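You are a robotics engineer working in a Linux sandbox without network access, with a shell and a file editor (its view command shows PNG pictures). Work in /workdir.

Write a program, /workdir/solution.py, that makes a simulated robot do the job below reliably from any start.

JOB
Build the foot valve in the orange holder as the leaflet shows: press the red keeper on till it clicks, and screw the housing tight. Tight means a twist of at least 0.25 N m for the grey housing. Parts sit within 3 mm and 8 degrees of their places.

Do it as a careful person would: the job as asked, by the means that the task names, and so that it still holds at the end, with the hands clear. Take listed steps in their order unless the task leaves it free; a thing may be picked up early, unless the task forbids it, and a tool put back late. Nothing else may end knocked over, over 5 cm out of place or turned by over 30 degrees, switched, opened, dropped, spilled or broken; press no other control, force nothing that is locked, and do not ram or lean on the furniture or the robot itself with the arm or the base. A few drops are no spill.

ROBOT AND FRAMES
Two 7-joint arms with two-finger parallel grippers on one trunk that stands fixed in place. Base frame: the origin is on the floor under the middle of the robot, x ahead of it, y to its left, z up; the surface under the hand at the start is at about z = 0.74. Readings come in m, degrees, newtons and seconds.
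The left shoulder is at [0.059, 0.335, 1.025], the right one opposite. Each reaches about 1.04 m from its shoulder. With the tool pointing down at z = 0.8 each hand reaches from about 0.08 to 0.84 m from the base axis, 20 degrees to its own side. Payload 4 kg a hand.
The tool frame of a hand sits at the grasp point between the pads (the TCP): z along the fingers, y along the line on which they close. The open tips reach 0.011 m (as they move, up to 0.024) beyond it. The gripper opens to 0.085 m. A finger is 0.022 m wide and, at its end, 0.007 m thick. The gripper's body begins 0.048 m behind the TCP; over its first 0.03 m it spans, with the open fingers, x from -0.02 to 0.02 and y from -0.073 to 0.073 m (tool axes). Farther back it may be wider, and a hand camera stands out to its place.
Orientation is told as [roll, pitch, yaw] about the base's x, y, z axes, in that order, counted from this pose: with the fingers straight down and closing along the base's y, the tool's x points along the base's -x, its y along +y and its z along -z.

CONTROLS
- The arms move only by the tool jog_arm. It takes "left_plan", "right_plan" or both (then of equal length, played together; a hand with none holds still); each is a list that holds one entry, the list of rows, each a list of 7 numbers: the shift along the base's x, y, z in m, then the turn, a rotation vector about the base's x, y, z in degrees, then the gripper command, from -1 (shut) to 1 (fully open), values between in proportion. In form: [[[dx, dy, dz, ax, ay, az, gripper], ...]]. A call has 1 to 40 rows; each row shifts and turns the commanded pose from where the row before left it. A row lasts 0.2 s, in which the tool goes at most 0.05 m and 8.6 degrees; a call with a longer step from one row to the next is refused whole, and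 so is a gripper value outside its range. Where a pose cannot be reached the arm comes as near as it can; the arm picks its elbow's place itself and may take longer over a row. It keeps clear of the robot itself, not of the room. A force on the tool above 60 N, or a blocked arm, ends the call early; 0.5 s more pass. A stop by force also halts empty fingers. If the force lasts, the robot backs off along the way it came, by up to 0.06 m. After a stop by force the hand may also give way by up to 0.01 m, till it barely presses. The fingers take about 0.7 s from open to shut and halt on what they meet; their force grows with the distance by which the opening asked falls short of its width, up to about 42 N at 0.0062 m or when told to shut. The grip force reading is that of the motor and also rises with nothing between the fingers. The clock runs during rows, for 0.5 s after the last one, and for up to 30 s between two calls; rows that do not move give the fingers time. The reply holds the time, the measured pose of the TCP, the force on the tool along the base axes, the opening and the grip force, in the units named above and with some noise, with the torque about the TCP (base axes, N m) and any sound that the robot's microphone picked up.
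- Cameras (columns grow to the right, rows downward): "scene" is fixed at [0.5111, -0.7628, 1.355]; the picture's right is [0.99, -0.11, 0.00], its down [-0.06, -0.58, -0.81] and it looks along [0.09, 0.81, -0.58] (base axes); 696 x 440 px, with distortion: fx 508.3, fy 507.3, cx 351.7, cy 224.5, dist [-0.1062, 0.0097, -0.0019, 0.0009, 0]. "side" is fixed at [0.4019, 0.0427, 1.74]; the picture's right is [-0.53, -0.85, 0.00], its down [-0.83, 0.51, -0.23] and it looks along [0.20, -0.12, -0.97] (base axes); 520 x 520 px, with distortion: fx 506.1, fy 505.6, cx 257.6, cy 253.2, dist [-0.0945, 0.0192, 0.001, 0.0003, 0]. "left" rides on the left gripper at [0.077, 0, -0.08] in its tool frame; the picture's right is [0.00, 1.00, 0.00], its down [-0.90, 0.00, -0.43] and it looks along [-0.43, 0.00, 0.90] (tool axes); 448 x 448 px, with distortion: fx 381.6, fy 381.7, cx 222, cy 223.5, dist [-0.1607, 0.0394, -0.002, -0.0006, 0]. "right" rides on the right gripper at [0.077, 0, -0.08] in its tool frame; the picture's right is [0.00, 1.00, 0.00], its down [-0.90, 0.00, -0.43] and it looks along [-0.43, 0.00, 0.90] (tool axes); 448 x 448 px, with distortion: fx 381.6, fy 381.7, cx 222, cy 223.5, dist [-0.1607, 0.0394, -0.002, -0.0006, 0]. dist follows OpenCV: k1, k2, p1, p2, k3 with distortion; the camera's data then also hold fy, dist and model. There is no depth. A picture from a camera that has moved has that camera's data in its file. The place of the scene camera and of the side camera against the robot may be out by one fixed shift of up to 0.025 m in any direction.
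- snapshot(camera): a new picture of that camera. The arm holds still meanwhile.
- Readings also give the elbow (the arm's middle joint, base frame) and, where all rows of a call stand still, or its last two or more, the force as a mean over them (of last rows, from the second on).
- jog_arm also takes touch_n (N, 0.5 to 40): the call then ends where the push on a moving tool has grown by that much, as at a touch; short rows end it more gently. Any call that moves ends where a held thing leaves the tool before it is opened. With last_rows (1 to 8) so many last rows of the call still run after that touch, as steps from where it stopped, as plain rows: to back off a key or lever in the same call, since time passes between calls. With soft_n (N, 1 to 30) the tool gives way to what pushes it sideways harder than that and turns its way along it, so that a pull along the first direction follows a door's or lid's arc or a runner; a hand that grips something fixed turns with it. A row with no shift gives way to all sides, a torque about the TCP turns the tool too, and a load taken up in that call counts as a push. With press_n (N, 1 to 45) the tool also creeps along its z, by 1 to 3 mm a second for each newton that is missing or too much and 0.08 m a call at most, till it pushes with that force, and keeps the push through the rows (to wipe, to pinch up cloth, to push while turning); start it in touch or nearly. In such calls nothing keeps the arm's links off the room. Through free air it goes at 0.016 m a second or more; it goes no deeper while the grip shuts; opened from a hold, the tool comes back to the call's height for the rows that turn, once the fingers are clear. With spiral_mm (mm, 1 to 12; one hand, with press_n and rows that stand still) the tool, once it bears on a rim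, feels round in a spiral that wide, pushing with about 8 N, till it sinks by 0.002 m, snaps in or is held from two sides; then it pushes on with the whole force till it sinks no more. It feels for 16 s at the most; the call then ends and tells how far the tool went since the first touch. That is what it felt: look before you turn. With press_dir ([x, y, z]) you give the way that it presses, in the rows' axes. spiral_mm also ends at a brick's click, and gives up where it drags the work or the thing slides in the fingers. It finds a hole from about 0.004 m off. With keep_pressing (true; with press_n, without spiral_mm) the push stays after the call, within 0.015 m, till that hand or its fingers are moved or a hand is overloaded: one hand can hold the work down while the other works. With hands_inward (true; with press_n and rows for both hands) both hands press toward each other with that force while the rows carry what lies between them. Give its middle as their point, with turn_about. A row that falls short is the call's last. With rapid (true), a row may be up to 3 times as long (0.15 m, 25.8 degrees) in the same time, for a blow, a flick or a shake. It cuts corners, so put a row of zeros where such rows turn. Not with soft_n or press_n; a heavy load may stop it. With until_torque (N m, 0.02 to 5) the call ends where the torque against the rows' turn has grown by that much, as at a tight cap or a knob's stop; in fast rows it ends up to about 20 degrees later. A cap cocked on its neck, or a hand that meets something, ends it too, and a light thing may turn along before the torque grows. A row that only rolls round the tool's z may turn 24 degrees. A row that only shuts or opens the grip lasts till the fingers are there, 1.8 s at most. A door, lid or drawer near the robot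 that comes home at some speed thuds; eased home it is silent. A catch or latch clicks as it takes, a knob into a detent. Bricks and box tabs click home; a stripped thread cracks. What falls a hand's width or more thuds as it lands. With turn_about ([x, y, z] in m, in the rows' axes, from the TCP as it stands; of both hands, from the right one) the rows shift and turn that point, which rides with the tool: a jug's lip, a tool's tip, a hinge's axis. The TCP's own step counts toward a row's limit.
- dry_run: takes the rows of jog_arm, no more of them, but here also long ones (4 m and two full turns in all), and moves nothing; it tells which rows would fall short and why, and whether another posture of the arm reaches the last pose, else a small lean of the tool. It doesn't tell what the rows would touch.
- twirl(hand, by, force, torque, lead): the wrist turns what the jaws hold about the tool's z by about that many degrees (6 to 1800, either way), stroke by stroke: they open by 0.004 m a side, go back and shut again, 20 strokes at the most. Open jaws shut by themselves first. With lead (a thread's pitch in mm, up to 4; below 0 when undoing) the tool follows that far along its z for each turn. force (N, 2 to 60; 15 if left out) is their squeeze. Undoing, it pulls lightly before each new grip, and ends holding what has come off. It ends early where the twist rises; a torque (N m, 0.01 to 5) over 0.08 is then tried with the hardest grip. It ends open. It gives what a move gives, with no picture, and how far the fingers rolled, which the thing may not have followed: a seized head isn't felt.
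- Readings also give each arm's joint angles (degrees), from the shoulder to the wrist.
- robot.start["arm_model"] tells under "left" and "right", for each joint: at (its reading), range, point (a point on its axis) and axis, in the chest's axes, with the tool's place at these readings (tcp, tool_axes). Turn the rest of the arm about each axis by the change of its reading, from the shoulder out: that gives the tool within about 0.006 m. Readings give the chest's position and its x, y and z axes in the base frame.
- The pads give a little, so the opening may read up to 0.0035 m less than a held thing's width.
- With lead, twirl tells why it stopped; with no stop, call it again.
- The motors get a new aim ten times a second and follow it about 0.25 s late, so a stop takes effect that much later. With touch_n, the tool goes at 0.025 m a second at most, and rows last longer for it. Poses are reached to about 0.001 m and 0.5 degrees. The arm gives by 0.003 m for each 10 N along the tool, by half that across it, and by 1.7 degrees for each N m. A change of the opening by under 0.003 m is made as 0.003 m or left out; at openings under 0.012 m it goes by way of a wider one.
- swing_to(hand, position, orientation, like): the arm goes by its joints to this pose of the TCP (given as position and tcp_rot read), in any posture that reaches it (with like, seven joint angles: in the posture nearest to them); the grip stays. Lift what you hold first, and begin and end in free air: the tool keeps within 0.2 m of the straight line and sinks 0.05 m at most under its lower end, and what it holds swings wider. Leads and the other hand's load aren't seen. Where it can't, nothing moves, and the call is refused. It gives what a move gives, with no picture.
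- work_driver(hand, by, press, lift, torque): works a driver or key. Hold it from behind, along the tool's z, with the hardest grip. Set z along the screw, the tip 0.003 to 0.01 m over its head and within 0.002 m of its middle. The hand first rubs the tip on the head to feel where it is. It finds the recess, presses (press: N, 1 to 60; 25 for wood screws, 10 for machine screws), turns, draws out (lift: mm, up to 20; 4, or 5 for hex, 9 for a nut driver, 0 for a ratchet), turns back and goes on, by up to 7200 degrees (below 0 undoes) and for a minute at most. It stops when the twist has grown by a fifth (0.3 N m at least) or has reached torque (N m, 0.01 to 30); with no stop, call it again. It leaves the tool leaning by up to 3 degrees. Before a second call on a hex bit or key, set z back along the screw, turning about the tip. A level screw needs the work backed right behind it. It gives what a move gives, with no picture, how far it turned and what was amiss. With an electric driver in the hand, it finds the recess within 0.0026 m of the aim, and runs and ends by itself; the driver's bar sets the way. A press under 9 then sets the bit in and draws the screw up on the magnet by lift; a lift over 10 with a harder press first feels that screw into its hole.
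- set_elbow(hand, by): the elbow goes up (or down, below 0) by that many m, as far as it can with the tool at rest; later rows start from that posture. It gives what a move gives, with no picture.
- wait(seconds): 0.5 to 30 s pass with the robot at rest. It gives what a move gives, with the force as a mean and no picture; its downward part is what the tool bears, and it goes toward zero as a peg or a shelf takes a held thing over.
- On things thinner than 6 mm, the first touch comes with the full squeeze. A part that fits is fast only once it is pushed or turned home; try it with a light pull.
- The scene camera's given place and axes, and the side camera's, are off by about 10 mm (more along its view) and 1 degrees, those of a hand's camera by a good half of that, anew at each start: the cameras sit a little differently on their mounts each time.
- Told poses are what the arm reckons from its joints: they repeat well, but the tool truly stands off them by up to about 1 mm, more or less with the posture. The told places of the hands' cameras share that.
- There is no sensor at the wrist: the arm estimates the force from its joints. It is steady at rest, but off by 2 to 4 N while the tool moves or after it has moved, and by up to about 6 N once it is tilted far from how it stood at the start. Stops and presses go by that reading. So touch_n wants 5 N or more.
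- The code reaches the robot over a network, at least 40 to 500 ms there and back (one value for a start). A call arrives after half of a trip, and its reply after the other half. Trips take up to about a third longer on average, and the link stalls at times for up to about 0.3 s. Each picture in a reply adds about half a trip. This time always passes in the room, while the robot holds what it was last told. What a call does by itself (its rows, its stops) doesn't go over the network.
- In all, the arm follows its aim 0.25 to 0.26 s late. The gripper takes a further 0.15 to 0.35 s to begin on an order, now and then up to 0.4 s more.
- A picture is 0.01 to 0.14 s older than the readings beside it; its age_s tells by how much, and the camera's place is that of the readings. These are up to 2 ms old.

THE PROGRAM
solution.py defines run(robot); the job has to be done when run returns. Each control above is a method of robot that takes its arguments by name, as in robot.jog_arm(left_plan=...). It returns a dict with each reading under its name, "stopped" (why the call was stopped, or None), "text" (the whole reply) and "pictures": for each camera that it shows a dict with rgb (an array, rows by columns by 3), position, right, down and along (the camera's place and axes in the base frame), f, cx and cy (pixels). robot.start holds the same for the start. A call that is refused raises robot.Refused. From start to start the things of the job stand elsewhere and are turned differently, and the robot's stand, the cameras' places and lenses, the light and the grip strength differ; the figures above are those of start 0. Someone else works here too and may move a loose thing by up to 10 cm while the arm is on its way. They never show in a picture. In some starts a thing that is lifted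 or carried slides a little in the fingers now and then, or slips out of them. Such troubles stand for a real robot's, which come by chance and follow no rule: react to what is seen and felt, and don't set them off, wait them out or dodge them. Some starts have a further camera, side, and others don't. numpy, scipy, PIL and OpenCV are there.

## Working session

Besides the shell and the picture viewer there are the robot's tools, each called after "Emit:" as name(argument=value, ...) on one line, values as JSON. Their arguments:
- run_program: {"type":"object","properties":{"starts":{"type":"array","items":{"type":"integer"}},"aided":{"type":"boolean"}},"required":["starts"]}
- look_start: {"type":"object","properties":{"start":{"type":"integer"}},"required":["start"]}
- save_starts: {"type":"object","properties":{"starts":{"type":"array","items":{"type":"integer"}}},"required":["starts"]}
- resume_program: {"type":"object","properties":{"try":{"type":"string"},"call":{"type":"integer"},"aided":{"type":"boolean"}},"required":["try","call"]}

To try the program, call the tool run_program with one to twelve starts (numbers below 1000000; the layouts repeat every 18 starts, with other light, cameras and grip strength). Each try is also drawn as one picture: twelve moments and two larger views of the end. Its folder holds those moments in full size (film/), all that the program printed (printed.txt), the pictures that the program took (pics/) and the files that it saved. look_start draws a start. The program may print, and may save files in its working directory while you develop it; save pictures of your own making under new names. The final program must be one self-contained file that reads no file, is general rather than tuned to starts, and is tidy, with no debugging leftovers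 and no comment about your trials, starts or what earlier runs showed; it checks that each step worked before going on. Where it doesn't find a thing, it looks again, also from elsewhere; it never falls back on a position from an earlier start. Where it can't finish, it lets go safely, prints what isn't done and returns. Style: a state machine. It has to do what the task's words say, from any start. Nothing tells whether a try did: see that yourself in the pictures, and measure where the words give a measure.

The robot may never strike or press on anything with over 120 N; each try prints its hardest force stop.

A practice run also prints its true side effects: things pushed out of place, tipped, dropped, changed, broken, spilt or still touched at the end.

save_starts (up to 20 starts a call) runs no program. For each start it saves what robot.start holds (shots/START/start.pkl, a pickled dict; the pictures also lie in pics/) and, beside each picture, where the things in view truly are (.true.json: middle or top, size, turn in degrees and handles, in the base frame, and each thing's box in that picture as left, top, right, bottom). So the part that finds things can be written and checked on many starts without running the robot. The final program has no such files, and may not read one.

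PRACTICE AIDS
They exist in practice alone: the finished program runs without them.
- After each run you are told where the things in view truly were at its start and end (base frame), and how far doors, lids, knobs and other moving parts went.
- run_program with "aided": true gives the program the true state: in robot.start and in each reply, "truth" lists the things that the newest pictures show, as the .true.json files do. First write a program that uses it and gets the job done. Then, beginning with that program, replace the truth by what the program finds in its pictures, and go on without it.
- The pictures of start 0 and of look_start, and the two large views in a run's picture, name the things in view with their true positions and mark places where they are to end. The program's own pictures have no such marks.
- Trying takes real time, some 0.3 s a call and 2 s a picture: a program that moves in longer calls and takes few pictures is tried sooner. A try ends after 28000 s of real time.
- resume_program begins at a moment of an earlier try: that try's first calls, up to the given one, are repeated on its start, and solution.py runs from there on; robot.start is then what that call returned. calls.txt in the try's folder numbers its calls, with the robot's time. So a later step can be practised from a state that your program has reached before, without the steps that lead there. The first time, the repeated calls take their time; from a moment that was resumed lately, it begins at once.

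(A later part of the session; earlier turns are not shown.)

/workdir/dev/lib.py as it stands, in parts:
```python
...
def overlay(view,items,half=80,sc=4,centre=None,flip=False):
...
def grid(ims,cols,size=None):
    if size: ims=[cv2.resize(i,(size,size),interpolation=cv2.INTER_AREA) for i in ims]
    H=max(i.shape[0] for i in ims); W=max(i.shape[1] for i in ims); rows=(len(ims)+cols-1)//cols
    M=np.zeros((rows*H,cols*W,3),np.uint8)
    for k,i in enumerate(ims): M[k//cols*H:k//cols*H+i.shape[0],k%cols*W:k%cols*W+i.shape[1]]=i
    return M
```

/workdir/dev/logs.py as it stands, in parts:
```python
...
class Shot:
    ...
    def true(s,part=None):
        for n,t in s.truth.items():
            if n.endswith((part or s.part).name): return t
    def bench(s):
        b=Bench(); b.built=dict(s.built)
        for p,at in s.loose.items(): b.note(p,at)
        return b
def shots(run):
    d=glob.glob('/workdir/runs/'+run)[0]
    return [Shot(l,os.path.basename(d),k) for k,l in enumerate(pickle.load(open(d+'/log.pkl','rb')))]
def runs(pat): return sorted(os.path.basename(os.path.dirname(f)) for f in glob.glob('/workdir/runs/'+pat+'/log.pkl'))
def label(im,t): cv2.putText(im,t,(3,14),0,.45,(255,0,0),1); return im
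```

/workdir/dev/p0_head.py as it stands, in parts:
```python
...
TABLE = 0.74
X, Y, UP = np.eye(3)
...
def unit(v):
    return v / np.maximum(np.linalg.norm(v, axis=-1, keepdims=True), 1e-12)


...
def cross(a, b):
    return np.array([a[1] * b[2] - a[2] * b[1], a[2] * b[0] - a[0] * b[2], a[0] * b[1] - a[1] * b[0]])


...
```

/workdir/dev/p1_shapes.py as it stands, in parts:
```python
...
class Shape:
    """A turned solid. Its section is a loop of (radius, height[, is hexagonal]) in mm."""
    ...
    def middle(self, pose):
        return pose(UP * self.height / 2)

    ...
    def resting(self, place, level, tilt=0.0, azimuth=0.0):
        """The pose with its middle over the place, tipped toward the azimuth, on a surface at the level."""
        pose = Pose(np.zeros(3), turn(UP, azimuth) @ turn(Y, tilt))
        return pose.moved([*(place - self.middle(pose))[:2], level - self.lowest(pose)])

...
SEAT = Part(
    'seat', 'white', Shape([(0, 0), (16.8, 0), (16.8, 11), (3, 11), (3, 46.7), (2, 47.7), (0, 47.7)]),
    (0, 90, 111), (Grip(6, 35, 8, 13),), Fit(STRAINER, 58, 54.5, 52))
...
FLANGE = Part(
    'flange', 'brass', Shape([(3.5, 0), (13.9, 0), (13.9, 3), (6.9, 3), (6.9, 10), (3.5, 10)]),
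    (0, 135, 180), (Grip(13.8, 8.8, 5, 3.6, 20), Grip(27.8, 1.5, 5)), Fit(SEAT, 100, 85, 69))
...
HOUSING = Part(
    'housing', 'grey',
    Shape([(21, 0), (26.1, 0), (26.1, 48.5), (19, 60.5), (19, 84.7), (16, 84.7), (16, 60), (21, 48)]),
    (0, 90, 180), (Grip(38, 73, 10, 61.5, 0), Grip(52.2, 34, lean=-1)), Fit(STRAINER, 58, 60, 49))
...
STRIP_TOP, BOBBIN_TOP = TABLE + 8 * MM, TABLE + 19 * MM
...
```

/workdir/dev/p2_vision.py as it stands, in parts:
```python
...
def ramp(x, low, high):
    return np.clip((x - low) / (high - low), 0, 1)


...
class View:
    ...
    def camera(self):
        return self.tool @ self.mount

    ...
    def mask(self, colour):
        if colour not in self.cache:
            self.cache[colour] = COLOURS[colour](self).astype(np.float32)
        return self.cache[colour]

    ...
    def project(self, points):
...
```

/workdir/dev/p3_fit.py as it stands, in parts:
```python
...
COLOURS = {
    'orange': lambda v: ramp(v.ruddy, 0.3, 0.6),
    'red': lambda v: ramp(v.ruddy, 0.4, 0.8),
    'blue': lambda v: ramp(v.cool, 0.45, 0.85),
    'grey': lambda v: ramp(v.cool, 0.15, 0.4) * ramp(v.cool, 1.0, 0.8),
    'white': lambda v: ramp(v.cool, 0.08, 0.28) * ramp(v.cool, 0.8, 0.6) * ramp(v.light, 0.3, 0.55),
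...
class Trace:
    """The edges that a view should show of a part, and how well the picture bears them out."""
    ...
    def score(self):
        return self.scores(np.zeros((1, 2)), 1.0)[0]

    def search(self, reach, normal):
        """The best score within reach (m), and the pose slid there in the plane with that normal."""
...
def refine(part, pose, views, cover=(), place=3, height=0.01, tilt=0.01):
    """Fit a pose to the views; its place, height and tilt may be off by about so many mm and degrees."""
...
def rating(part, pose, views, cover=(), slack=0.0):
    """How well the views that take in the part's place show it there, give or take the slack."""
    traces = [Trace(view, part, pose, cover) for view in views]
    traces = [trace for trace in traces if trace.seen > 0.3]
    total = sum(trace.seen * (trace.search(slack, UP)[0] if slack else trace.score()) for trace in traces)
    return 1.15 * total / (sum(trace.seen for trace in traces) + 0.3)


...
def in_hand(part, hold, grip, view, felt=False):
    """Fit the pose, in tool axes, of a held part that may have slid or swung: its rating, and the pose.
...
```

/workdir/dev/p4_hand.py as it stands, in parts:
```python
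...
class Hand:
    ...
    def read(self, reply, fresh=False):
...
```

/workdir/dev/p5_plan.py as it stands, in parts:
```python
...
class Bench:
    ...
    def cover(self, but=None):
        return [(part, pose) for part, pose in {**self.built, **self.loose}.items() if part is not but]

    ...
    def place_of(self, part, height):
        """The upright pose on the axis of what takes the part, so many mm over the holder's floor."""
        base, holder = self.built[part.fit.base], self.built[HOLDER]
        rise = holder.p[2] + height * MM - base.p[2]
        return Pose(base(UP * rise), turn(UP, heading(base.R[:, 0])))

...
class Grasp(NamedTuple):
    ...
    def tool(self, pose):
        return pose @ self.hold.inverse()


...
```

```bash
cd /workdir; cat > /tmp/rel.py <<'E'
exec(open('dev/logs.py').read())
import collections
res=collections.defaultdict(list)
for run in runs(sys.argv[1]):
    S=shots(run); seen=set()
    hz=None
    for s in S:
        if s.state!='INSERT' or s.part.fit.base is not SEAT: continue
        part=s.part; base=part.fit.base
        if not s.true() or not s.true(base): continue
        v=s.view; sc,hold=in_hand(part,s.hold,s.grip,v); held=s.tool@hold
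        known=s.built[base]; b=s.bench()
        cov=b.cover(base)+[(part,held)]
        out=[]
        for mode in (0,1):
            k=known if mode==0 else b.place_of(base,base.fit.home)
            p=refine(base,k,[v],cov,place=1.5,height=0.3 if mode==0 else .01,tilt=1)
            e=p(UP*base.shape.height)-np.array(s.true(base)['centre'])-UP*base.shape.height/2
            out.append(e)
        eh=part.shape.middle(held)-s.true()['centre']
        A=s.tool.R
        f=lambda e: np.array([e@unit(cross(A[:,1],UP))*-1,e@A[:,1],e[2]])*1e3
        if (part.name) in seen: continue
        seen.add(part.name)
        print(run,s.k,'%-7s'%part.name,s.hand[0],'held',f(eh),'base',f(out[0]),'rel',f(eh-out[0])[:2],'nominal z rel',f(eh-out[1])[:2])
E
python /tmp/rel.py '02[56]*'
```

```text
025_start3 36 disc    l held [-0.1  -0.64 -0.05] base [-0.2  -0.16 -0.39] rel [ 0.09 -0.48] nominal z rel [-0.04 -0.29]
025_start3 43 flange  r held [0.13 0.33 0.06] base [-0.88  0.56 -0.39] rel [ 1.01 -0.23] nominal z rel [ 1.01 -0.17]
025_start3 50 spring  r held [-0.98  0.3  -0.33] base [-1.07  0.6  -0.42] rel [ 0.1 -0.3] nominal z rel [ 0.02 -0.24]
025_start3 57 keeper  r held [-0.59  0.58 -0.88] base [-0.51  0.85 -0.42] rel [-0.09 -0.28] nominal z rel [-0.18 -0.27]
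026_start0 37 disc    l held [-2.8  -0.41 -0.28] base [-0.96  0.07  1.27] rel [-1.84 -0.48] nominal z rel [-0.99 -0.49]
026_start0 56 flange  l held [-1.63 -0.32 -0.11] base [-0.46  0.46  1.17] rel [-1.16 -0.77] nominal z rel [-0.68 -0.75]
026_start0 63 spring  r held [-1.86  0.71  0.04] base [-0.93  0.11  1.08] rel [-0.93  0.6 ] nominal z rel [-0.29  0.69]
026_start1 36 disc    r held [-0.27  0.2  -0.63] base [-0.15 -0.12 -0.41] rel [-0.12  0.31] nominal z rel [-0.19  0.26]
026_start1 43 flange  r held [0.55 0.21 0.39] base [-0.42  0.14 -0.51] rel [0.97 0.07] nominal z rel [0.83 0.06]
026_start1 50 spring  r held [ 0.43 -0.53  0.19] base [ 0.03  0.54 -0.47] rel [ 0.4  -1.06] nominal z rel [ 0.18 -1.08]
026_start1 57 keeper  r held [ 0.11  0.05 -0.56] base [-0.16  0.49 -0.45] rel [ 0.27 -0.44] nominal z rel [ 0.35 -0.88]
026_start2 36 disc    r held [-0.82  0.    0.17] base [-0.1  -0.06  0.13] rel [-0.72  0.06] nominal z rel [-0.45  0.05]
026_start2 43 flange  r held [-0.06 -0.6   0.69] base [-0.58  0.03  0.02] rel [ 0.52 -0.63] nominal z rel [ 0.65 -0.61]
026_start2 50 spring  l held [ 0.14  0.58 -0.78] base [-0.71  0.42  0.06] rel [0.85 0.17] nominal z rel [1.02 0.15]
026_start2 57 keeper  r held [-0.14 -0.91  0.1 ] base [ 0.36 -0.43  0.02] rel [-0.5  -0.49] nominal z rel [-0.2  -2.55]
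026_start4 60 disc    l held [ 1.3  -0.59 -0.62] base [ 1.78 -0.22 -0.41] rel [-0.49 -0.37] nominal z rel [-0.67 -0.36]
026_start4 69 flange  r held [ 0.69  0.35 -0.4 ] base [ 0.03  0.42 -0.52] rel [ 0.66 -0.06] nominal z rel [ 0.5  -0.04]
026_start4 76 spring  r held [-0.08 -0.14  0.27] base [ 0.33 -0.16 -0.54] rel [-0.42  0.02] nominal z rel [-0.62  0.07]
026_start4 83 keeper  r held [ 0.88  0.07 -0.31] base [-0.09  0.15 -0.5 ] rel [ 0.98 -0.08] nominal z rel [ 0.73 -0.06]
026_start5 36 disc    l held [-0.75 -0.05  0.1 ] base [-0.82 -0.52  0.28] rel [0.07 0.47] nominal z rel [0.37 0.51]
026_start5 43 flange  r held [-0.82  0.35  0.09] base [-0.71 -0.48  0.19] rel [-0.11  0.82] nominal z rel [0.22 0.84]
026_start5 50 spring  r held [-0.19 -0.25  0.02] base [-0.23 -0.12  0.15] rel [ 0.04 -0.13] nominal z rel [ 0.32 -0.12]
026_start5 57 keeper  r held [ 0.16 -0.18 -0.37] base [-0.22 -0.25  0.13] rel [0.38 0.07] nominal z rel [0.67 0.05]
026_start6 36 disc    l held [-1.14  0.02 -0.57] base [ 0.54 -0.1   0.6 ] rel [-1.68  0.12] nominal z rel [-1.32  0.18]
```

```bash
cd /workdir; cat > /tmp/a.py <<'E'
exec(open('dev/logs.py').read())
S=shots('026_start1'); ims=[]
for k in (71,73,74,75):
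    s=S[k]; t=s.true(HOUSING); print(k,t and (t['centre'],t['tilt']))
    p=HOUSING.shape.resting(np.array([.374,-.405,0]),TABLE,180) if not t else HOUSING.shape.resting(np.array(t['centre']),TABLE,180)
    v=s.view; ims.append(overlay(v,[(HOUSING.shape,p)],half=110,sc=1.4)); print(Trace(v,HOUSING,p).score())
    c=v.project(HOUSING.shape.middle(p)).astype(int)
    for col in('grey','black'): ims.append(cv2.cvtColor(cv2.resize((cv2.getRectSubPix(v.mask(col),(220,220),tuple(map(float,c)))*255).astype(np.uint8),(308,308)),8))
S=shots('026_start0')
for k in (49,50,52,53):
    s=S[k]; p=FLANGE.shape.resting(np.array(s.true(FLANGE)['centre']),BOBBIN_TOP); v=s.view; ims.append(overlay(v,[(FLANGE.shape,p)],half=55,sc=2.8)); print(k,Trace(v,FLANGE,p).score())
    c=v.project(FLANGE.shape.middle(p)); ims.append(cv2.cvtColor(cv2.resize((cv2.getRectSubPix(v.mask('brass'),(110,110),tuple(map(float,c)))*255).astype(np.uint8),(308,308)),8))
cv2.imwrite('/tmp/o.png',grid(ims[:6]+ims[9:12]+ims[12:18],6,230))
E
python /tmp/a.py
```

```text
71 None
0.284301523276863
73 None
0.6783793506420734
74 None
0.5874903485423115
75 None
0.4779329621132431
49 0.8967715315451652
50 1.191386975895068
52 0.9398161002623119
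53 0.8734522589863908
```

View /tmp/o.png

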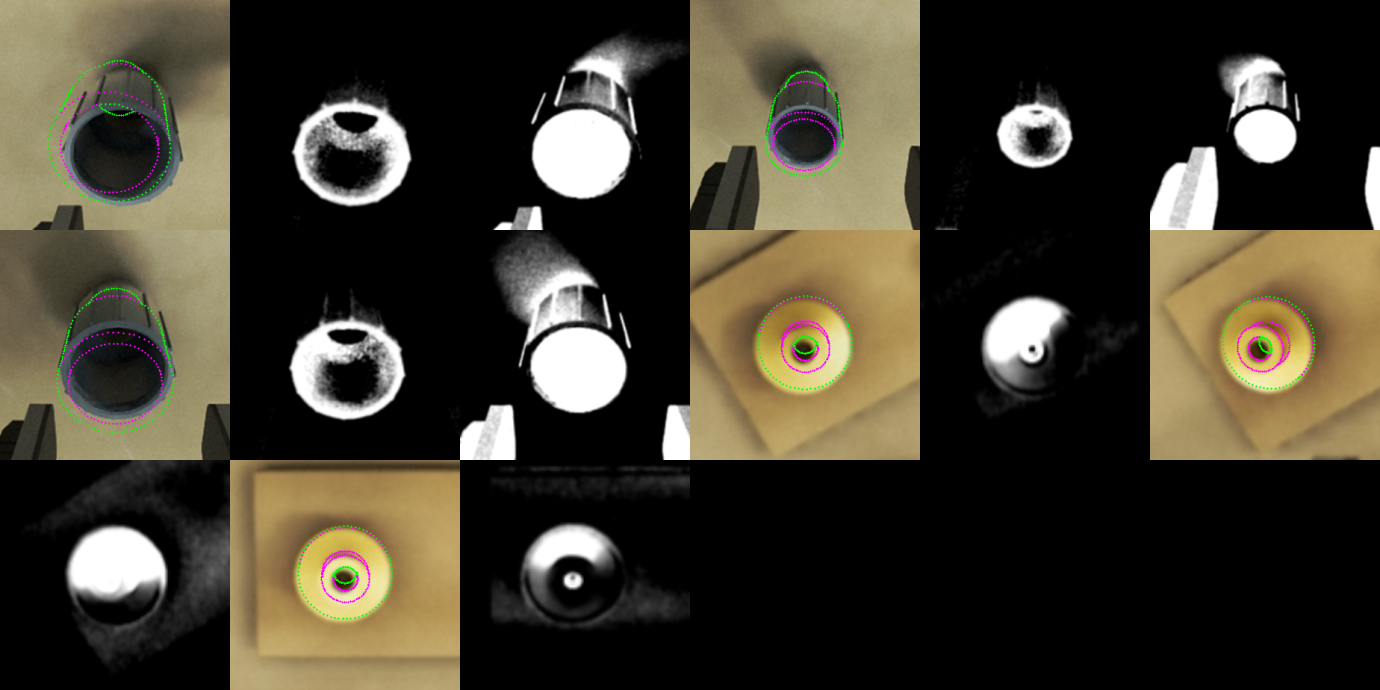

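```bash
cd /workdir; cat > /tmp/b.py <<'E'
exec(open('dev/logs.py').read())
import matplotlib
E
python /tmp/b.py 2>&1 | tail -1; cat dev/data.py | head -40
cat > /tmp/b.py <<'E'
exec(open('dev/logs.py').read())
ims=[]
for run in runs('02[56]*'):
    S=shots(run); P=[];Q=[]
    for s in S:
        if s.part is FLANGE and s.state in('LOCATE','PICK') and s.true() and not s.hold and s.true()['tilt']<5:
            v=s.view; p=FLANGE.shape.resting(np.array(s.true()['centre']),BOBBIN_TOP); p=refine(FLANGE,p,[v]); 
            c=v.project(p(UP*.003)); r=np.linalg.norm(v.project(p(UP*.003+.0139*v.camera.R[:,0]))-c)
            d=np.hypot(*(np.mgrid[:448,:448][::-1]-c[:,None,None])); F=np.dstack([v.light,v.cool,v.ruddy])
            P.append(F[(d<.85*r)&(d>.35*r)]); Q.append(F[(d>1.15*r)&(d<4*r)][::7])
    if not P: continue
    P=np.vstack(P);Q=np.vstack(Q)
    for a,b in((0,1),(2,1)):
        im=np.full((230,230,3),255,np.uint8); lo=[.3,-1,-.3]; hi=[1.9,.4,.5]
        for D,col in((Q,(255,0,0)),(P,(0,0,255))):
            u=np.clip(((D[:,a]-lo[a])/(hi[a]-lo[a])*229).astype(int),0,229); w=np.clip(229-((D[:,b]-lo[b])/(hi[b]-lo[b])*229).astype(int),0,229); im[w,u]=col
        im[229-int(1/1.4*229)]=0; im[:,int(((1,0,0)[a]-lo[a])/(hi[a]-lo[a])*229)]=0
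        ims.append(label(im,run[-6:]))
cv2.imwrite('/tmp/o.png',grid(ims,6))
E
python /tmp/b.py
```

```text
ModuleNotFoundError: No module named 'matplotlib'
exec(open('/workdir/dev/lib.py').read())
np.set_printoptions(precision=2,suppress=True,linewidth=160)
RUNS={}
for d in sorted(glob.glob('/workdir/runs/02[1-9]_start*')):
    if os.path.exists(d+'/truth.pkl'): RUNS[int(d.split('start')[1])]=d
def load(s):
    L=pickle.load(open(RUNS[s]+'/views.pkl','rb')); T=pickle.load(open(RUNS[s]+'/truth.pkl','rb'))
    return [(l[0],l[1],View(l[2],Pose(l[3],l[4]),l[5])) for l in L],T
CAL=pickle.load(open('/workdir/dev/calib.pkl','rb'))
def cload(s):
    V,T=load(s); p,R,ms=CAL[s]
    return [(t,h,v.remounted(Pose(*ms[h=='right']))) for t,h,v in V],T,Pose(p,R)
def tname(T,part): return [n for n in T if n.endswith(part.name)][0]
```

View /tmp/o.png

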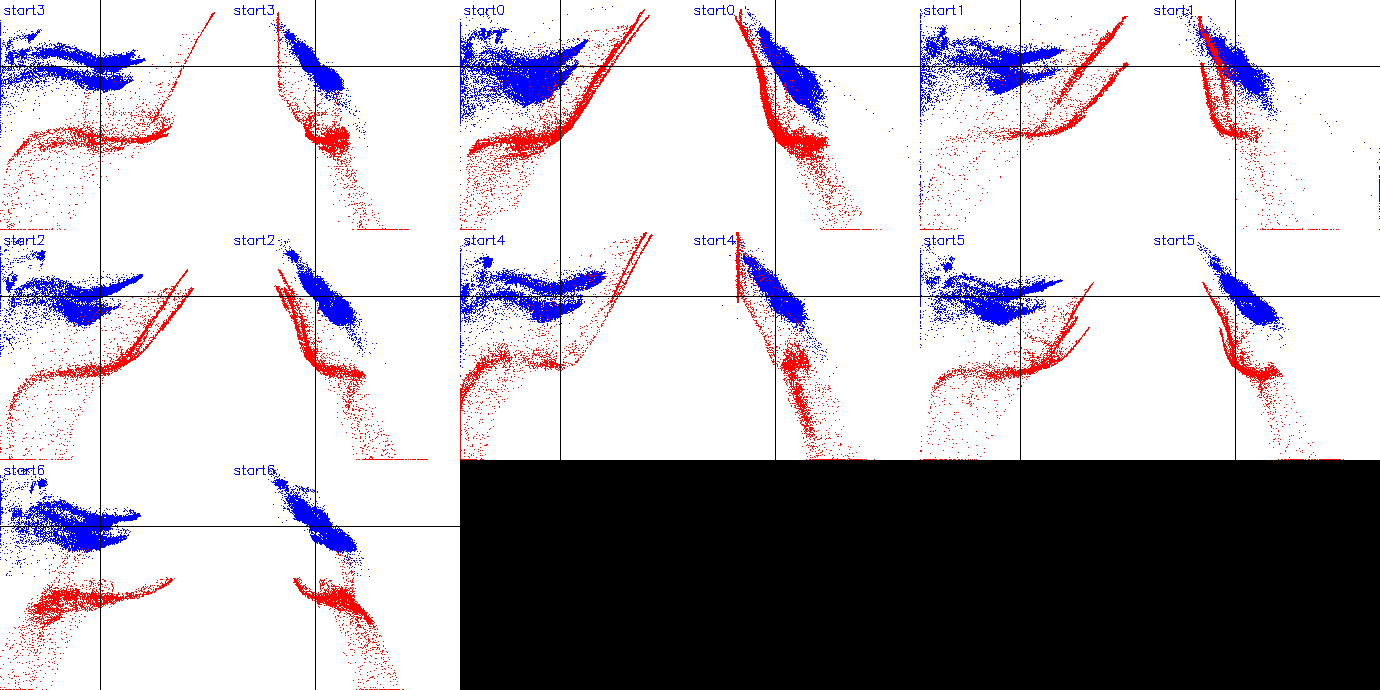

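```bash
cd /workdir; cat > /tmp/b.py <<'E'
exec(open('dev/logs.py').read())
D=[]
for run in runs('02[56]*'):
    S=shots(run); P=[];Q=[]
    for s in S:
        if s.part is FLANGE and s.state in('LOCATE','PICK') and s.true() and not s.hold and s.true()['tilt']<5:
            v=s.view; p=FLANGE.shape.resting(np.array(s.true()['centre']),BOBBIN_TOP); p=refine(FLANGE,p,[v]); 
            c=v.project(p(UP*.003)); r=np.linalg.norm(v.project(p(UP*.003+.0139*v.camera.R[:,0]))-c)
            d=np.hypot(*(np.mgrid[:448,:448][::-1]-c[:,None,None])); F=np.dstack([v.light,v.cool,v.ruddy])
            P.append(F[(d<.85*r)&(d>.35*r)]); Q.append(F[(d>1.15*r)&(d<4*r)][::7])
    if P: D.append((np.vstack(P),np.vstack(Q)))
res=[]
for a,l0,b,lo in itertools.product((0,.5,.9,1.3),(1.0,1.1,1.2),(0,.6,1,1.4,1.8),(.06,.1,.14,.17,.2)):
    f=lambda F: ramp(a*np.maximum(F[:,0]-l0,0)-F[:,1]-b*F[:,2],lo,lo+.16).mean()
    r=np.array([(f(P),f(Q)) for P,Q in D]); res.append(((r[:,0]-3*r[:,1]).min(),a,l0,b,lo,r.T))
res.sort(key=lambda r:-r[0])
for r in res[:6]+[r for r in res if r[1:5]==(.9,1.1,0,.17)]: print('%.2f'%r[0],*r[1:5],*r[5])
S=shots('026_start1'); V=[S[k].view for k in (71,72,75,76)]
COLOURS['grey']=lambda v: np.maximum(ramp(v.cool, 0.15, 0.4) * ramp(v.cool, 1.0, 0.8),v.mask('black'))
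for r,rin in((26.1,21),(26.1,22),(26.1,23),(26.1,23.5),(26.1,24),(26.1,24.5)):
    Hh=HOUSING._replace(shape=Shape([(rin, 0), (r, 0), (r, 48.5), (19, 60.5), (19, 84.7), (16, 84.7), (16, 60), (rin, 48)]))
    p=Hh.shape.resting(np.array([.374,-.405,0]),TABLE,180); p=Trace(V[0],Hh,p).search(.012,UP)[1]
    p=refine(Hh,p,V);p=refine(Hh,p,V); print(rin,rating(Hh,p,V),p.p*1e3)
    if rin==23: cv2.imwrite('/tmp/o.png',grid([overlay(v,[(Hh.shape,p)],half=100,sc=1.7) for v in V],4))
E
python /tmp/b.py
```

```text
0.92 1.3 1.1 0.6 0.17 [0.99 0.93 0.97 0.98 0.94 0.98 0.98] [0.01 0.   0.01 0.   0.   0.   0.  ]
0.92 1.3 1.2 1.4 0.1 [0.99 0.92 0.97 0.99 0.95 0.99 0.97] [0.01 0.   0.   0.   0.   0.   0.  ]
0.91 0.9 1.2 1.8 0.06 [0.99 0.94 0.98 0.99 0.95 0.99 0.97] [0.03 0.   0.02 0.   0.01 0.   0.01]
0.91 1.3 1.1 0.6 0.14 [0.99 0.96 0.97 0.99 0.95 0.99 0.98] [0.03 0.01 0.01 0.   0.01 0.   0.01]
0.91 1.3 1.2 1.8 0.1 [0.98 0.91 0.97 0.97 0.93 0.97 0.92] [0.01 0.   0.01 0.   0.   0.   0.  ]
0.91 1.3 1.1 1 0.17 [0.98 0.94 0.97 0.98 0.92 0.98 0.96] [0.02 0.   0.01 0.   0.   0.   0.  ]
0.64 0.9 1.1 0 0.17 [0.98 0.72 0.9  0.97 0.66 0.97 0.99] [0.   0.02 0.01 0.   0.01 0.   0.  ]
21 1.1168176865944224 [ 370.93 -411.19  824.7 ]
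22 1.1517574226356273 [ 370.41 -410.71  824.7 ]
23 1.0567304127079509 [ 371.06 -411.12  824.7 ]
23.5 1.0773496109511513 [ 371.17 -411.33  824.7 ]
24 1.0888971589907817 [ 371.05 -411.31  824.7 ]
24.5 1.0786423248941455 [ 370.82 -411.07  824.7 ]
```

View /tmp/o.png

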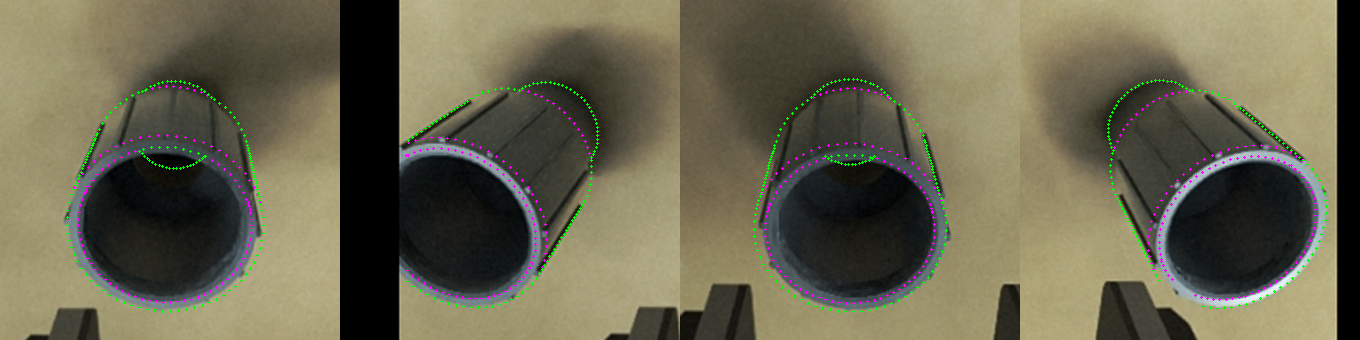

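```bash
cd /workdir; for f in e8 e9; do echo "## $f"; cut -c1-230 dev/$f.py | head -30; done; ls runs/017_start3 runs/019_start3; for r in 017 018 019; do echo "## $r"; cut -c1-170 runs/${r}_start3/printed.txt | tail -25; done
```

```text
## e8
def path(a,b,n):
    return [tool_pose(a[0]+(np.array(b[0])-a[0])*t,a[1]+(b[1]-a[1])*t,a[2]+(b[2]-a[2])*t) for t in np.linspace(0,1,n+1)[1:]]
def show(R,tag): print(tag,{k:v for k,v in R.r.items() if not k.startswith(('left','chest')) and k not in('pictures','truth','text')})
def run(robot):
    L,R=hands(robot); S=Pose([.5677,.05,.75])
    u=turn(UP,-173)@X; C=np.array([.442,-.075,.7657]); Hs=Pose(C-u*.0424,align(UP,u))
    R.asked=.075; spot=Hs(UP*.034); g=tool_pose(spot,7,28); g=g.moved(-g.axis*.008)
    R.move(tool_pose([.42,-.075,.95],7,28),g.moved(-g.axis*.06)); v=R.look('housing lying')
    R.settle(g); R.look('at housing'); R.grip(0); held=R.tool.inverse()@Hs
    R.move(R.aim.moved(UP*.03),step=.01); R.move(R.aim.moved(UP*.15)); truth(R,'housing')
    T=np.array([.47,-.27,.9]); a=(R.aim.p,7,28); c=(T,-90,-62)
    R.move(*path(a,c,20)); R.state('righted'); print(R.joints,(R.tool@held).p,(R.tool@held).axis); truth(R,'housing'); v=R.look('righted')
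    held=inhand(v,HOUSING,'grey',held,held(UP*.034)); cur=R.tool@held; print(cur.axis)
    goal=Pose([*T[:2],.746],align(cur.axis,UP)@cur.R)@held.inverse()
    R.move(goal); truth(R,'housing'); R.move(R.aim.moved(-UP*.009),step=.002,touch_n=6); R.state('stood'); truth(R,'housing')
    R.grip(.075); R.move(R.aim.moved(-R.aim.axis*.06)); R.look('stands'); truth(R,'housing')
    R.move(R.aim.moved(UP*.1)); R.asked=.06; R.move(*path((R.aim.p,-90,-62),(np.array([*T[:2],.95]),-90,0),12),*path((np.array([*T[:2],.95]),-90,0),(np.array([*T[:2],.88]),0,0),12))
    P=locate(R,HOUSING,'grey',Pose([*T[:2],.74]),.01,tag='top')
    R.settle(tool_pose([*P.p[:2],.74+.063+fingertip(.038)])); R.look('at neck'); R.grip(0); held=R.tool.inverse()@P; held.p[1]=0
    R.move(R.aim.moved(UP*.02),step=.01); R.move(tool_pose([*P.p[:2],.96])); R.move(tool_pose([*S.p[:2],.96])); v=R.look('hover'); held=inhand(v,HOUSING,'grey',held,held(UP*.074)); truth(R,'housing'); print((R.tool@held).p)
    R.settle(tool_pose([*S.p[:2],.816+.063+fingertip(.038)])); R.look('low'); truth(R,'housing')
    R.move(R.aim.moved(-UP*.02),step=.002,touch_n=6); R.state('touch'); truth(R,'housing'); R.look('touch'); print(R.joints)
    for k in range(3):
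        r=robot.twirl(hand='right',by=720,force=25,torque=.4,lead=2.0); R.read(r); print(r['text'][:600]); R.state('twirled'); truth(R,'housing','ring')
    R.aim=R.tool; R.asked=.06; R.move(R.aim.moved(UP*.06)); R.look('done')
## e9
def show(R,tag): print(tag,{k:v for k,v in R.r.items() if not k.startswith(('left','chest')) and k not in('pictures','truth','text')})
def run(robot):
    L,R=hands(robot)
    for k in range(3):
        r=robot.twirl(hand='right',by=1080,force=25,torque=.4,lead=2.0); R.read(r); print(r['text'][r['text'].find('chest axes'):]); show(R,'tw'); truth(R,'housing','ring')
runs/017_start3:
calls.txt
film
film.png
pics
printed.txt
solution.py
views.pkl

runs/019_start3:
calls.txt
film
film.png
pics
printed.txt
solution.py
## 017
down [568.   49.8 822.2] F [ 0.  -1.3 -1.5] T [0.04, -0.04, -0.03] w 0.0485 0.2
   TRUE black o-ring [0.568, 0.05, 0.812] -93.0 0 [0.81, 0.814]
down [568.   50.  819.8] F [-0.3  1.8 -1.1] T [-0.37, -0.32, 0.1] w 0.0485 0.2
   TRUE black o-ring [0.568, 0.05, 0.81] -93.0 0 [0.808, 0.812]
down [568.   49.9 817. ] F [-2.5 -0.2 -0.1] T [-0.15, -0.65, 0.14] w 0.0485 0.0
   TRUE black o-ring [0.568, 0.05, 0.807] -93.0 0 [0.805, 0.809]
down [568.6  50.1 815.4] F [-0.2  1.2  2.2] T [-0.11, -0.12, 0.05] w 0.0491 1.8
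   TRUE black o-ring [0.568, 0.05, 0.798] -92.0 0 [0.796, 0.799]
   grip 0.058 -> 0.058 0.0 z 814.1 F [-0.6  1.4 -1.7]
   TRUE black o-ring [0.568, 0.05, 0.798] -92.0 0 [0.796, 0.799]
   TRUE black o-ring [0.568, 0.05, 0.798] -92.0 0 [0.796, 0.799]
housing [ 0.71  0.06 -2.31  0.17]
   settle [ 0.55 -0.31 -0.53] [-0.16 -0.12 -0.  ]
   settle [ 0.45 -0.31 -0.13] [-0.06 -0.21  0.05]
   settle [ 0.45 -0.31 -0.23] [-0.15 -0.22 -0.  ]
   settle [ 0.35 -0.31  0.57] [0.25 0.13 0.05]
   grip 0 -> 0.0444 32.8 z 773.2 F [ 1.9  2.3 -0.8]
   TRUE grey housing [0.441, -0.074, 0.945] -59.0 90 [0.92, 0.971]
righted [ 500.3 -200.6  921.9] F [1.9 3.  2.4] T [-0.52, 0.81, -0.55] w 0.0444 32.7
[-13.7, 62.3, -83.9, 145.0, 120.6, 102.0, -132.6] [ 0.5  -0.2   0.85] [0.07 0.   1.  ]
   TRUE grey housing [0.506, -0.2, 0.89] -180.0 4 [0.846, 0.934]
stood [ 502.7 -199.3  903.3] F [ 2.2 -0.3 -0.6] T [0.01, 0.42, -0.17] w 0.0444 32.8
   TRUE grey housing [0.508, -0.199, 0.871] 180.0 4 [0.827, 0.915]
   grip 0.06 -> 0.0604 0.0 z 903.3 F [ 2.3 -0.3 -0.1]
   TRUE grey housing [0.479, -0.26, 0.767] 154.0 90 [0.732, 0.801]
## 018
   TRUE steel spring [0.567, 0.05, 0.836] 47.0 0 [0.829, 0.844]
   TRUE black o-ring [0.568, 0.05, 0.798] -88.0 0 [0.796, 0.799]
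   TRUE grey housing [0.568, 0.05, 0.842] -88.0 0 [0.799, 0.884]
time: 436.6
left_position: [0.4505, 0.33, 0.9999]
left_tcp_rot: [0.1, -0.1, -0.2]
left_ft_force: [-1.6, 1.1, -0.5]
left_mean force: [-1.57, 1.06, -0.48]
left_wrist_torque: [-0.17, -0.38, 0.04]
left_grip_width: 0.058
left_finger_force: 0.1
left_joint angles: [-25.4, 16.9, -32.8, 98.4, 9.9, 67.5, 170.2]
left_elbow: [0.1639, 0.387, 1.428]
right_position: [0.5681, 0.0488, 0.8861]
right_tcp_rot: [-0.5, -1.4, 165.2]
right_ft_force: [1.8, 0.7, -1.9]
right_mean force: [1.72, 0.74, -1.9]
right_wrist_torque: [-0.07, 0.23, 0.1]
right_grip_width: 0.0564
right_finger_force: 0.0
right_joint angles: [36.6, 5
twirled [568.1  48.8 886.1] F [ 1.8  0.7 -1.9] T [-0.07, 0.23, 0.1] w 0.0564 0.0
   TRUE steel spring [0.567, 0.05, 0.836] 49.0 0 [0.829, 0.844]
   TRUE black o-ring [0.569, 0.05, 0.798] -86.0 0 [0.796, 0.799]
   TRUE grey housing [0.568, 0.05, 0.842] -100.0 0 [0.799, 0.884]
## 019
chest axes: [[1.0, 0.0, 0.0], [0.0, 1.0, 0.0], [0.0, 0.0, 1.0]]
fingers rolled: 1030.0
strokes: 6
tw {'stopped': None, 'time': 376.8, 'right_position': [0.5669, 0.0499, 0.8881], 'right_tcp_rot': [-0.9, -0.6, 50.1], 'right_ft_force': [-0.1, 1.0, 0.7], 'right_mean force
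   TRUE steel spring [0.567, 0.049, 0.836] 47.0 0 [0.829, 0.844]
   TRUE black o-ring [0.568, 0.051, 0.798] -88.0 0 [0.796, 0.799]
   TRUE grey housing [0.568, 0.05, 0.844] -38.0 0 [0.802, 0.887]
chest axes: [[1.0, 0.0, 0.0], [0.0, 1.0, 0.0], [0.0, 0.0, 1.0]]
fingers rolled: 409.0
strokes: 5
stopped: the twist at the wrist rose to the torque asked for
tw {'stopped': 'the twist at the wrist rose to the torque asked for', 'time': 431.0, 'right_position': [0.5656, 0.0495, 0.8866], 'right_tcp_rot': [0.4, 0.1, -137.9], 'rig
   TRUE steel spring [0.568, 0.049, 0.836] 51.0 0 [0.829, 0.844]
   TRUE black o-ring [0.568, 0.051, 0.798] -84.0 0 [0.796, 0.799]
   TRUE grey housing [0.568, 0.05, 0.842] -100.0 0 [0.799, 0.884]
chest axes: [[1.0, 0.0, 0.0], [0.0, 1.0, 0.0], [0.0, 0.0, 1.0]]
fingers rolled: 2.0
strokes: 2
stopped: the twist at the wrist rose to the torque asked for
tw {'stopped': 'the twist at the wrist rose to the torque asked for', 'time': 444.7, 'right_position': [0.5661, 0.0494, 0.8867], 'right_tcp_rot': [0.0, 0.0, -148.9], 'rig
   TRUE steel spring [0.568, 0.049, 0.836] 51.0 0 [0.829, 0.844]
   TRUE black o-ring [0.568, 0.051, 0.798] -84.0 0 [0.796, 0.799]
   TRUE grey housing [0.568, 0.05, 0.842] -99.0 0 [0.799, 0.884]
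```

```bash
cd /workdir; for f in e4 e5 e6; do echo "## $f"; grep -n -i "ring\|wall" dev/$f.py | cut -c1-260 | head -14; done; for r in 005 006 007 008 009; do if grep -q "o-ring" runs/${r}_start3/printed.txt; then echo "## $r"; grep -B1 "o-ring" runs/${r}_start3/printed.txt | grep -v "^--" | cut -c1-120 | head -24; fi; done
```

```text
## e4
10:            L.move(L.aim.moved(UP*.0025),step=.001); L.state('up'); truth(L,'o-ring','short'); L.look(f'{z} {yaw} up{k}')
## e5
4:    a=next((t for t in r['truth'] if 'o-ring' in t['name']),None)
8:    t=next(t for t in robot.start['truth'] if 'o-ring' in t['name']); P=np.array(t['centre'])
24:    L.asked=.014; L.move(g.moved(UP*.02)); L.move(g,step=.005); show(L,robot,'at wall'); L.grip(0); show(L,robot,'wall')
26:        L.move(L.aim.moved(UP*d)); show(L,robot,'lift wall')
## e6
4:    a=next((t for t in r['truth'] if 'o-ring' in t['name']),None)
10:    t=next(t for t in robot.start['truth'] if 'o-ring' in t['name']); P=np.array(t['centre'])
## 005
   TRUE steel spring [0.568, 0.05, 0.836] 51.0 0 [0.829, 0.844]
   TRUE black o-ring [0.698, 0.287, 0.761] -93.0 0 [0.759, 0.762]
## 006
   TRUE steel spring [0.567, 0.05, 0.836] 49.0 0 [0.829, 0.844]
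   TRUE black o-ring [0.698, 0.287, 0.761] -91.0 0 [0.759, 0.762]
## 007
   grip 0.062 -> 0.0621 0.0
   TRUE black o-ring [0.698, 0.288, 0.761] -92.0 0 [0.759, 0.762]
   grip 0.062 -> 0.0624 0.0
   TRUE black o-ring [0.698, 0.289, 0.761] -92.0 0 [0.759, 0.762]
   grip 0.062 -> 0.0615 0.0
   TRUE black o-ring [0.698, 0.288, 0.761] -91.0 0 [0.759, 0.762]
   grip 0.062 -> 0.0615 0.0
   TRUE black o-ring [0.698, 0.287, 0.761] -91.0 0 [0.759, 0.762]
   grip 0.062 -> 0.0615 0.0
   TRUE black o-ring [0.698, 0.287, 0.761] -91.0 0 [0.759, 0.762]
   grip 0.062 -> 0.0624 0.1
   TRUE black o-ring [0.698, 0.287, 0.761] -91.0 0 [0.759, 0.762]
up [697.2 286.8 790. ] F [-0.4 -0.4 -0.8] T [-0.15, -0.29, -0.07] w 0.0464
   TRUE black o-ring [0.699, 0.288, 0.761] -89.0 0 [0.759, 0.762]
up [697.4 288.1 788.7] F [ 0.9  0.  -1.4] T [-0.27, 0.1, -0.05] w 0.0485
   TRUE black o-ring [0.702, 0.295, 0.761] -93.0 23 [0.747, 0.775]
up [697.1 287.7 786.3] F [ 0.7  0.3 -0.2] T [-0.11, -0.1, 0.06] w 0.0496
   TRUE black o-ring [0.701, 0.296, 0.76] -94.0 24 [0.746, 0.773]
## 008
up [697.2 287.5 790.1] F [-1.1 -0.4 -3. ] T [0.08, -0.33, 0.08] w 0.044 0.0
   TRUE black o-ring [0.698, 0.289, 0.761] -92.0 0 [0.759, 0.762]
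   TRUE short bobbin strip [0.696, 0.25, 0.751] -93.0 0 [0.74, 0.762]
   TRUE black o-ring [0.698, 0.289, 0.761] -92.0 0 [0.759, 0.762]
   grip 0.047 -> 0.0473 0.1 z 840.6 F [0.3 0.8 0.5]
   TRUE black o-ring [0.698, 0.289, 0.761] -92.0 0 [0.759, 0.762]
## 009
up [696.8 288.1 776. ] F [-0.6  0.9 -1.8] T [-0.23, -0.31, 0.03] w 0.0479 32.1
   TRUE black o-ring [0.698, 0.288, 0.761] -92.0 0 [0.759, 0.763]
up [697.1 288.2 779. ] F [ 0.4  1.1 -1.4] T [-0.34, -0.13, -0.2] w 0.0485 32.9
   TRUE black o-ring [0.698, 0.288, 0.761] -92.0 0 [0.76, 0.763]
up [698.3 288.9 785.8] F [-1.2  1.9  0.6] T [-0.36, -0.36, 0.03] w 0.0065 31.6
   TRUE black o-ring [0.699, 0.307, 0.756] -82.0 29 [0.742, 0.771]
up [698.5 289.3 788. ] F [-1.9  1.2  0.3] T [-0.3, -0.54, 0.08] w 0.0065 32.1
   TRUE black o-ring [0.699, 0.308, 0.758] -82.0 30 [0.744, 0.773]
up [697.2 288.2 776.3] F [ 0.   0.3 -3.5] T [-0.18, -0.14, -0.08] w 0.0461 32.8
   TRUE black o-ring [0.698, 0.308, 0.757] -80.0 30 [0.742, 0.772]
up [697.  288.3 779. ] F [-0.7 -1.1 -3.2] T [0.13, -0.33, -0.08] w 0.0461 32.4
   TRUE black o-ring [0.698, 0.308, 0.76] -80.0 30 [0.744, 0.775]
up [697.2 288.2 781.6] F [ 0.2  1.3 -0.8] T [-0.24, -0.21, -0.02] w 0.0461 32.7
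   TRUE black o-ring [0.698, 0.308, 0.762] -80.0 30 [0.747, 0.777]
up [696.8 288.1 783.7] F [ 0.7  1.7 -0.8] T [-0.22, -0.2, 0.07] w 0.0461 32.3
   TRUE black o-ring [0.697, 0.308, 0.764] -80.0 30 [0.749, 0.779]
up [697.3 287.8 780.8] F [-1.6  1.3 -1.5] T [-0.3, -0.35, 0.0] w 0.0464 0.0
   TRUE black o-ring [0.699, 0.309, 0.754] -79.0 31 [0.739, 0.77]
up [696.7 287.7 782.8] F [ 0.1  0.8 -0.3] T [-0.21, -0.27, -0.07] w 0.0464 0.0
   TRUE black o-ring [0.699, 0.309, 0.754] -79.0 31 [0.739, 0.77]
up [697.5 288.  786.1] F [-0.6  0.7 -1.4] T [-0.16, -0.37, 0.08] w 0.0464 0.1
   TRUE black o-ring [0.699, 0.309, 0.754] -79.0 31 [0.739, 0.77]
up [697. 288. 788.] F [ 0.6  2.3 -0.4] T [-0.34, -0.05, 0.09] w 0.0464 0.1
   TRUE black o-ring [0.699, 0.309, 0.754] -79.0 31 [0.739, 0.77]
```

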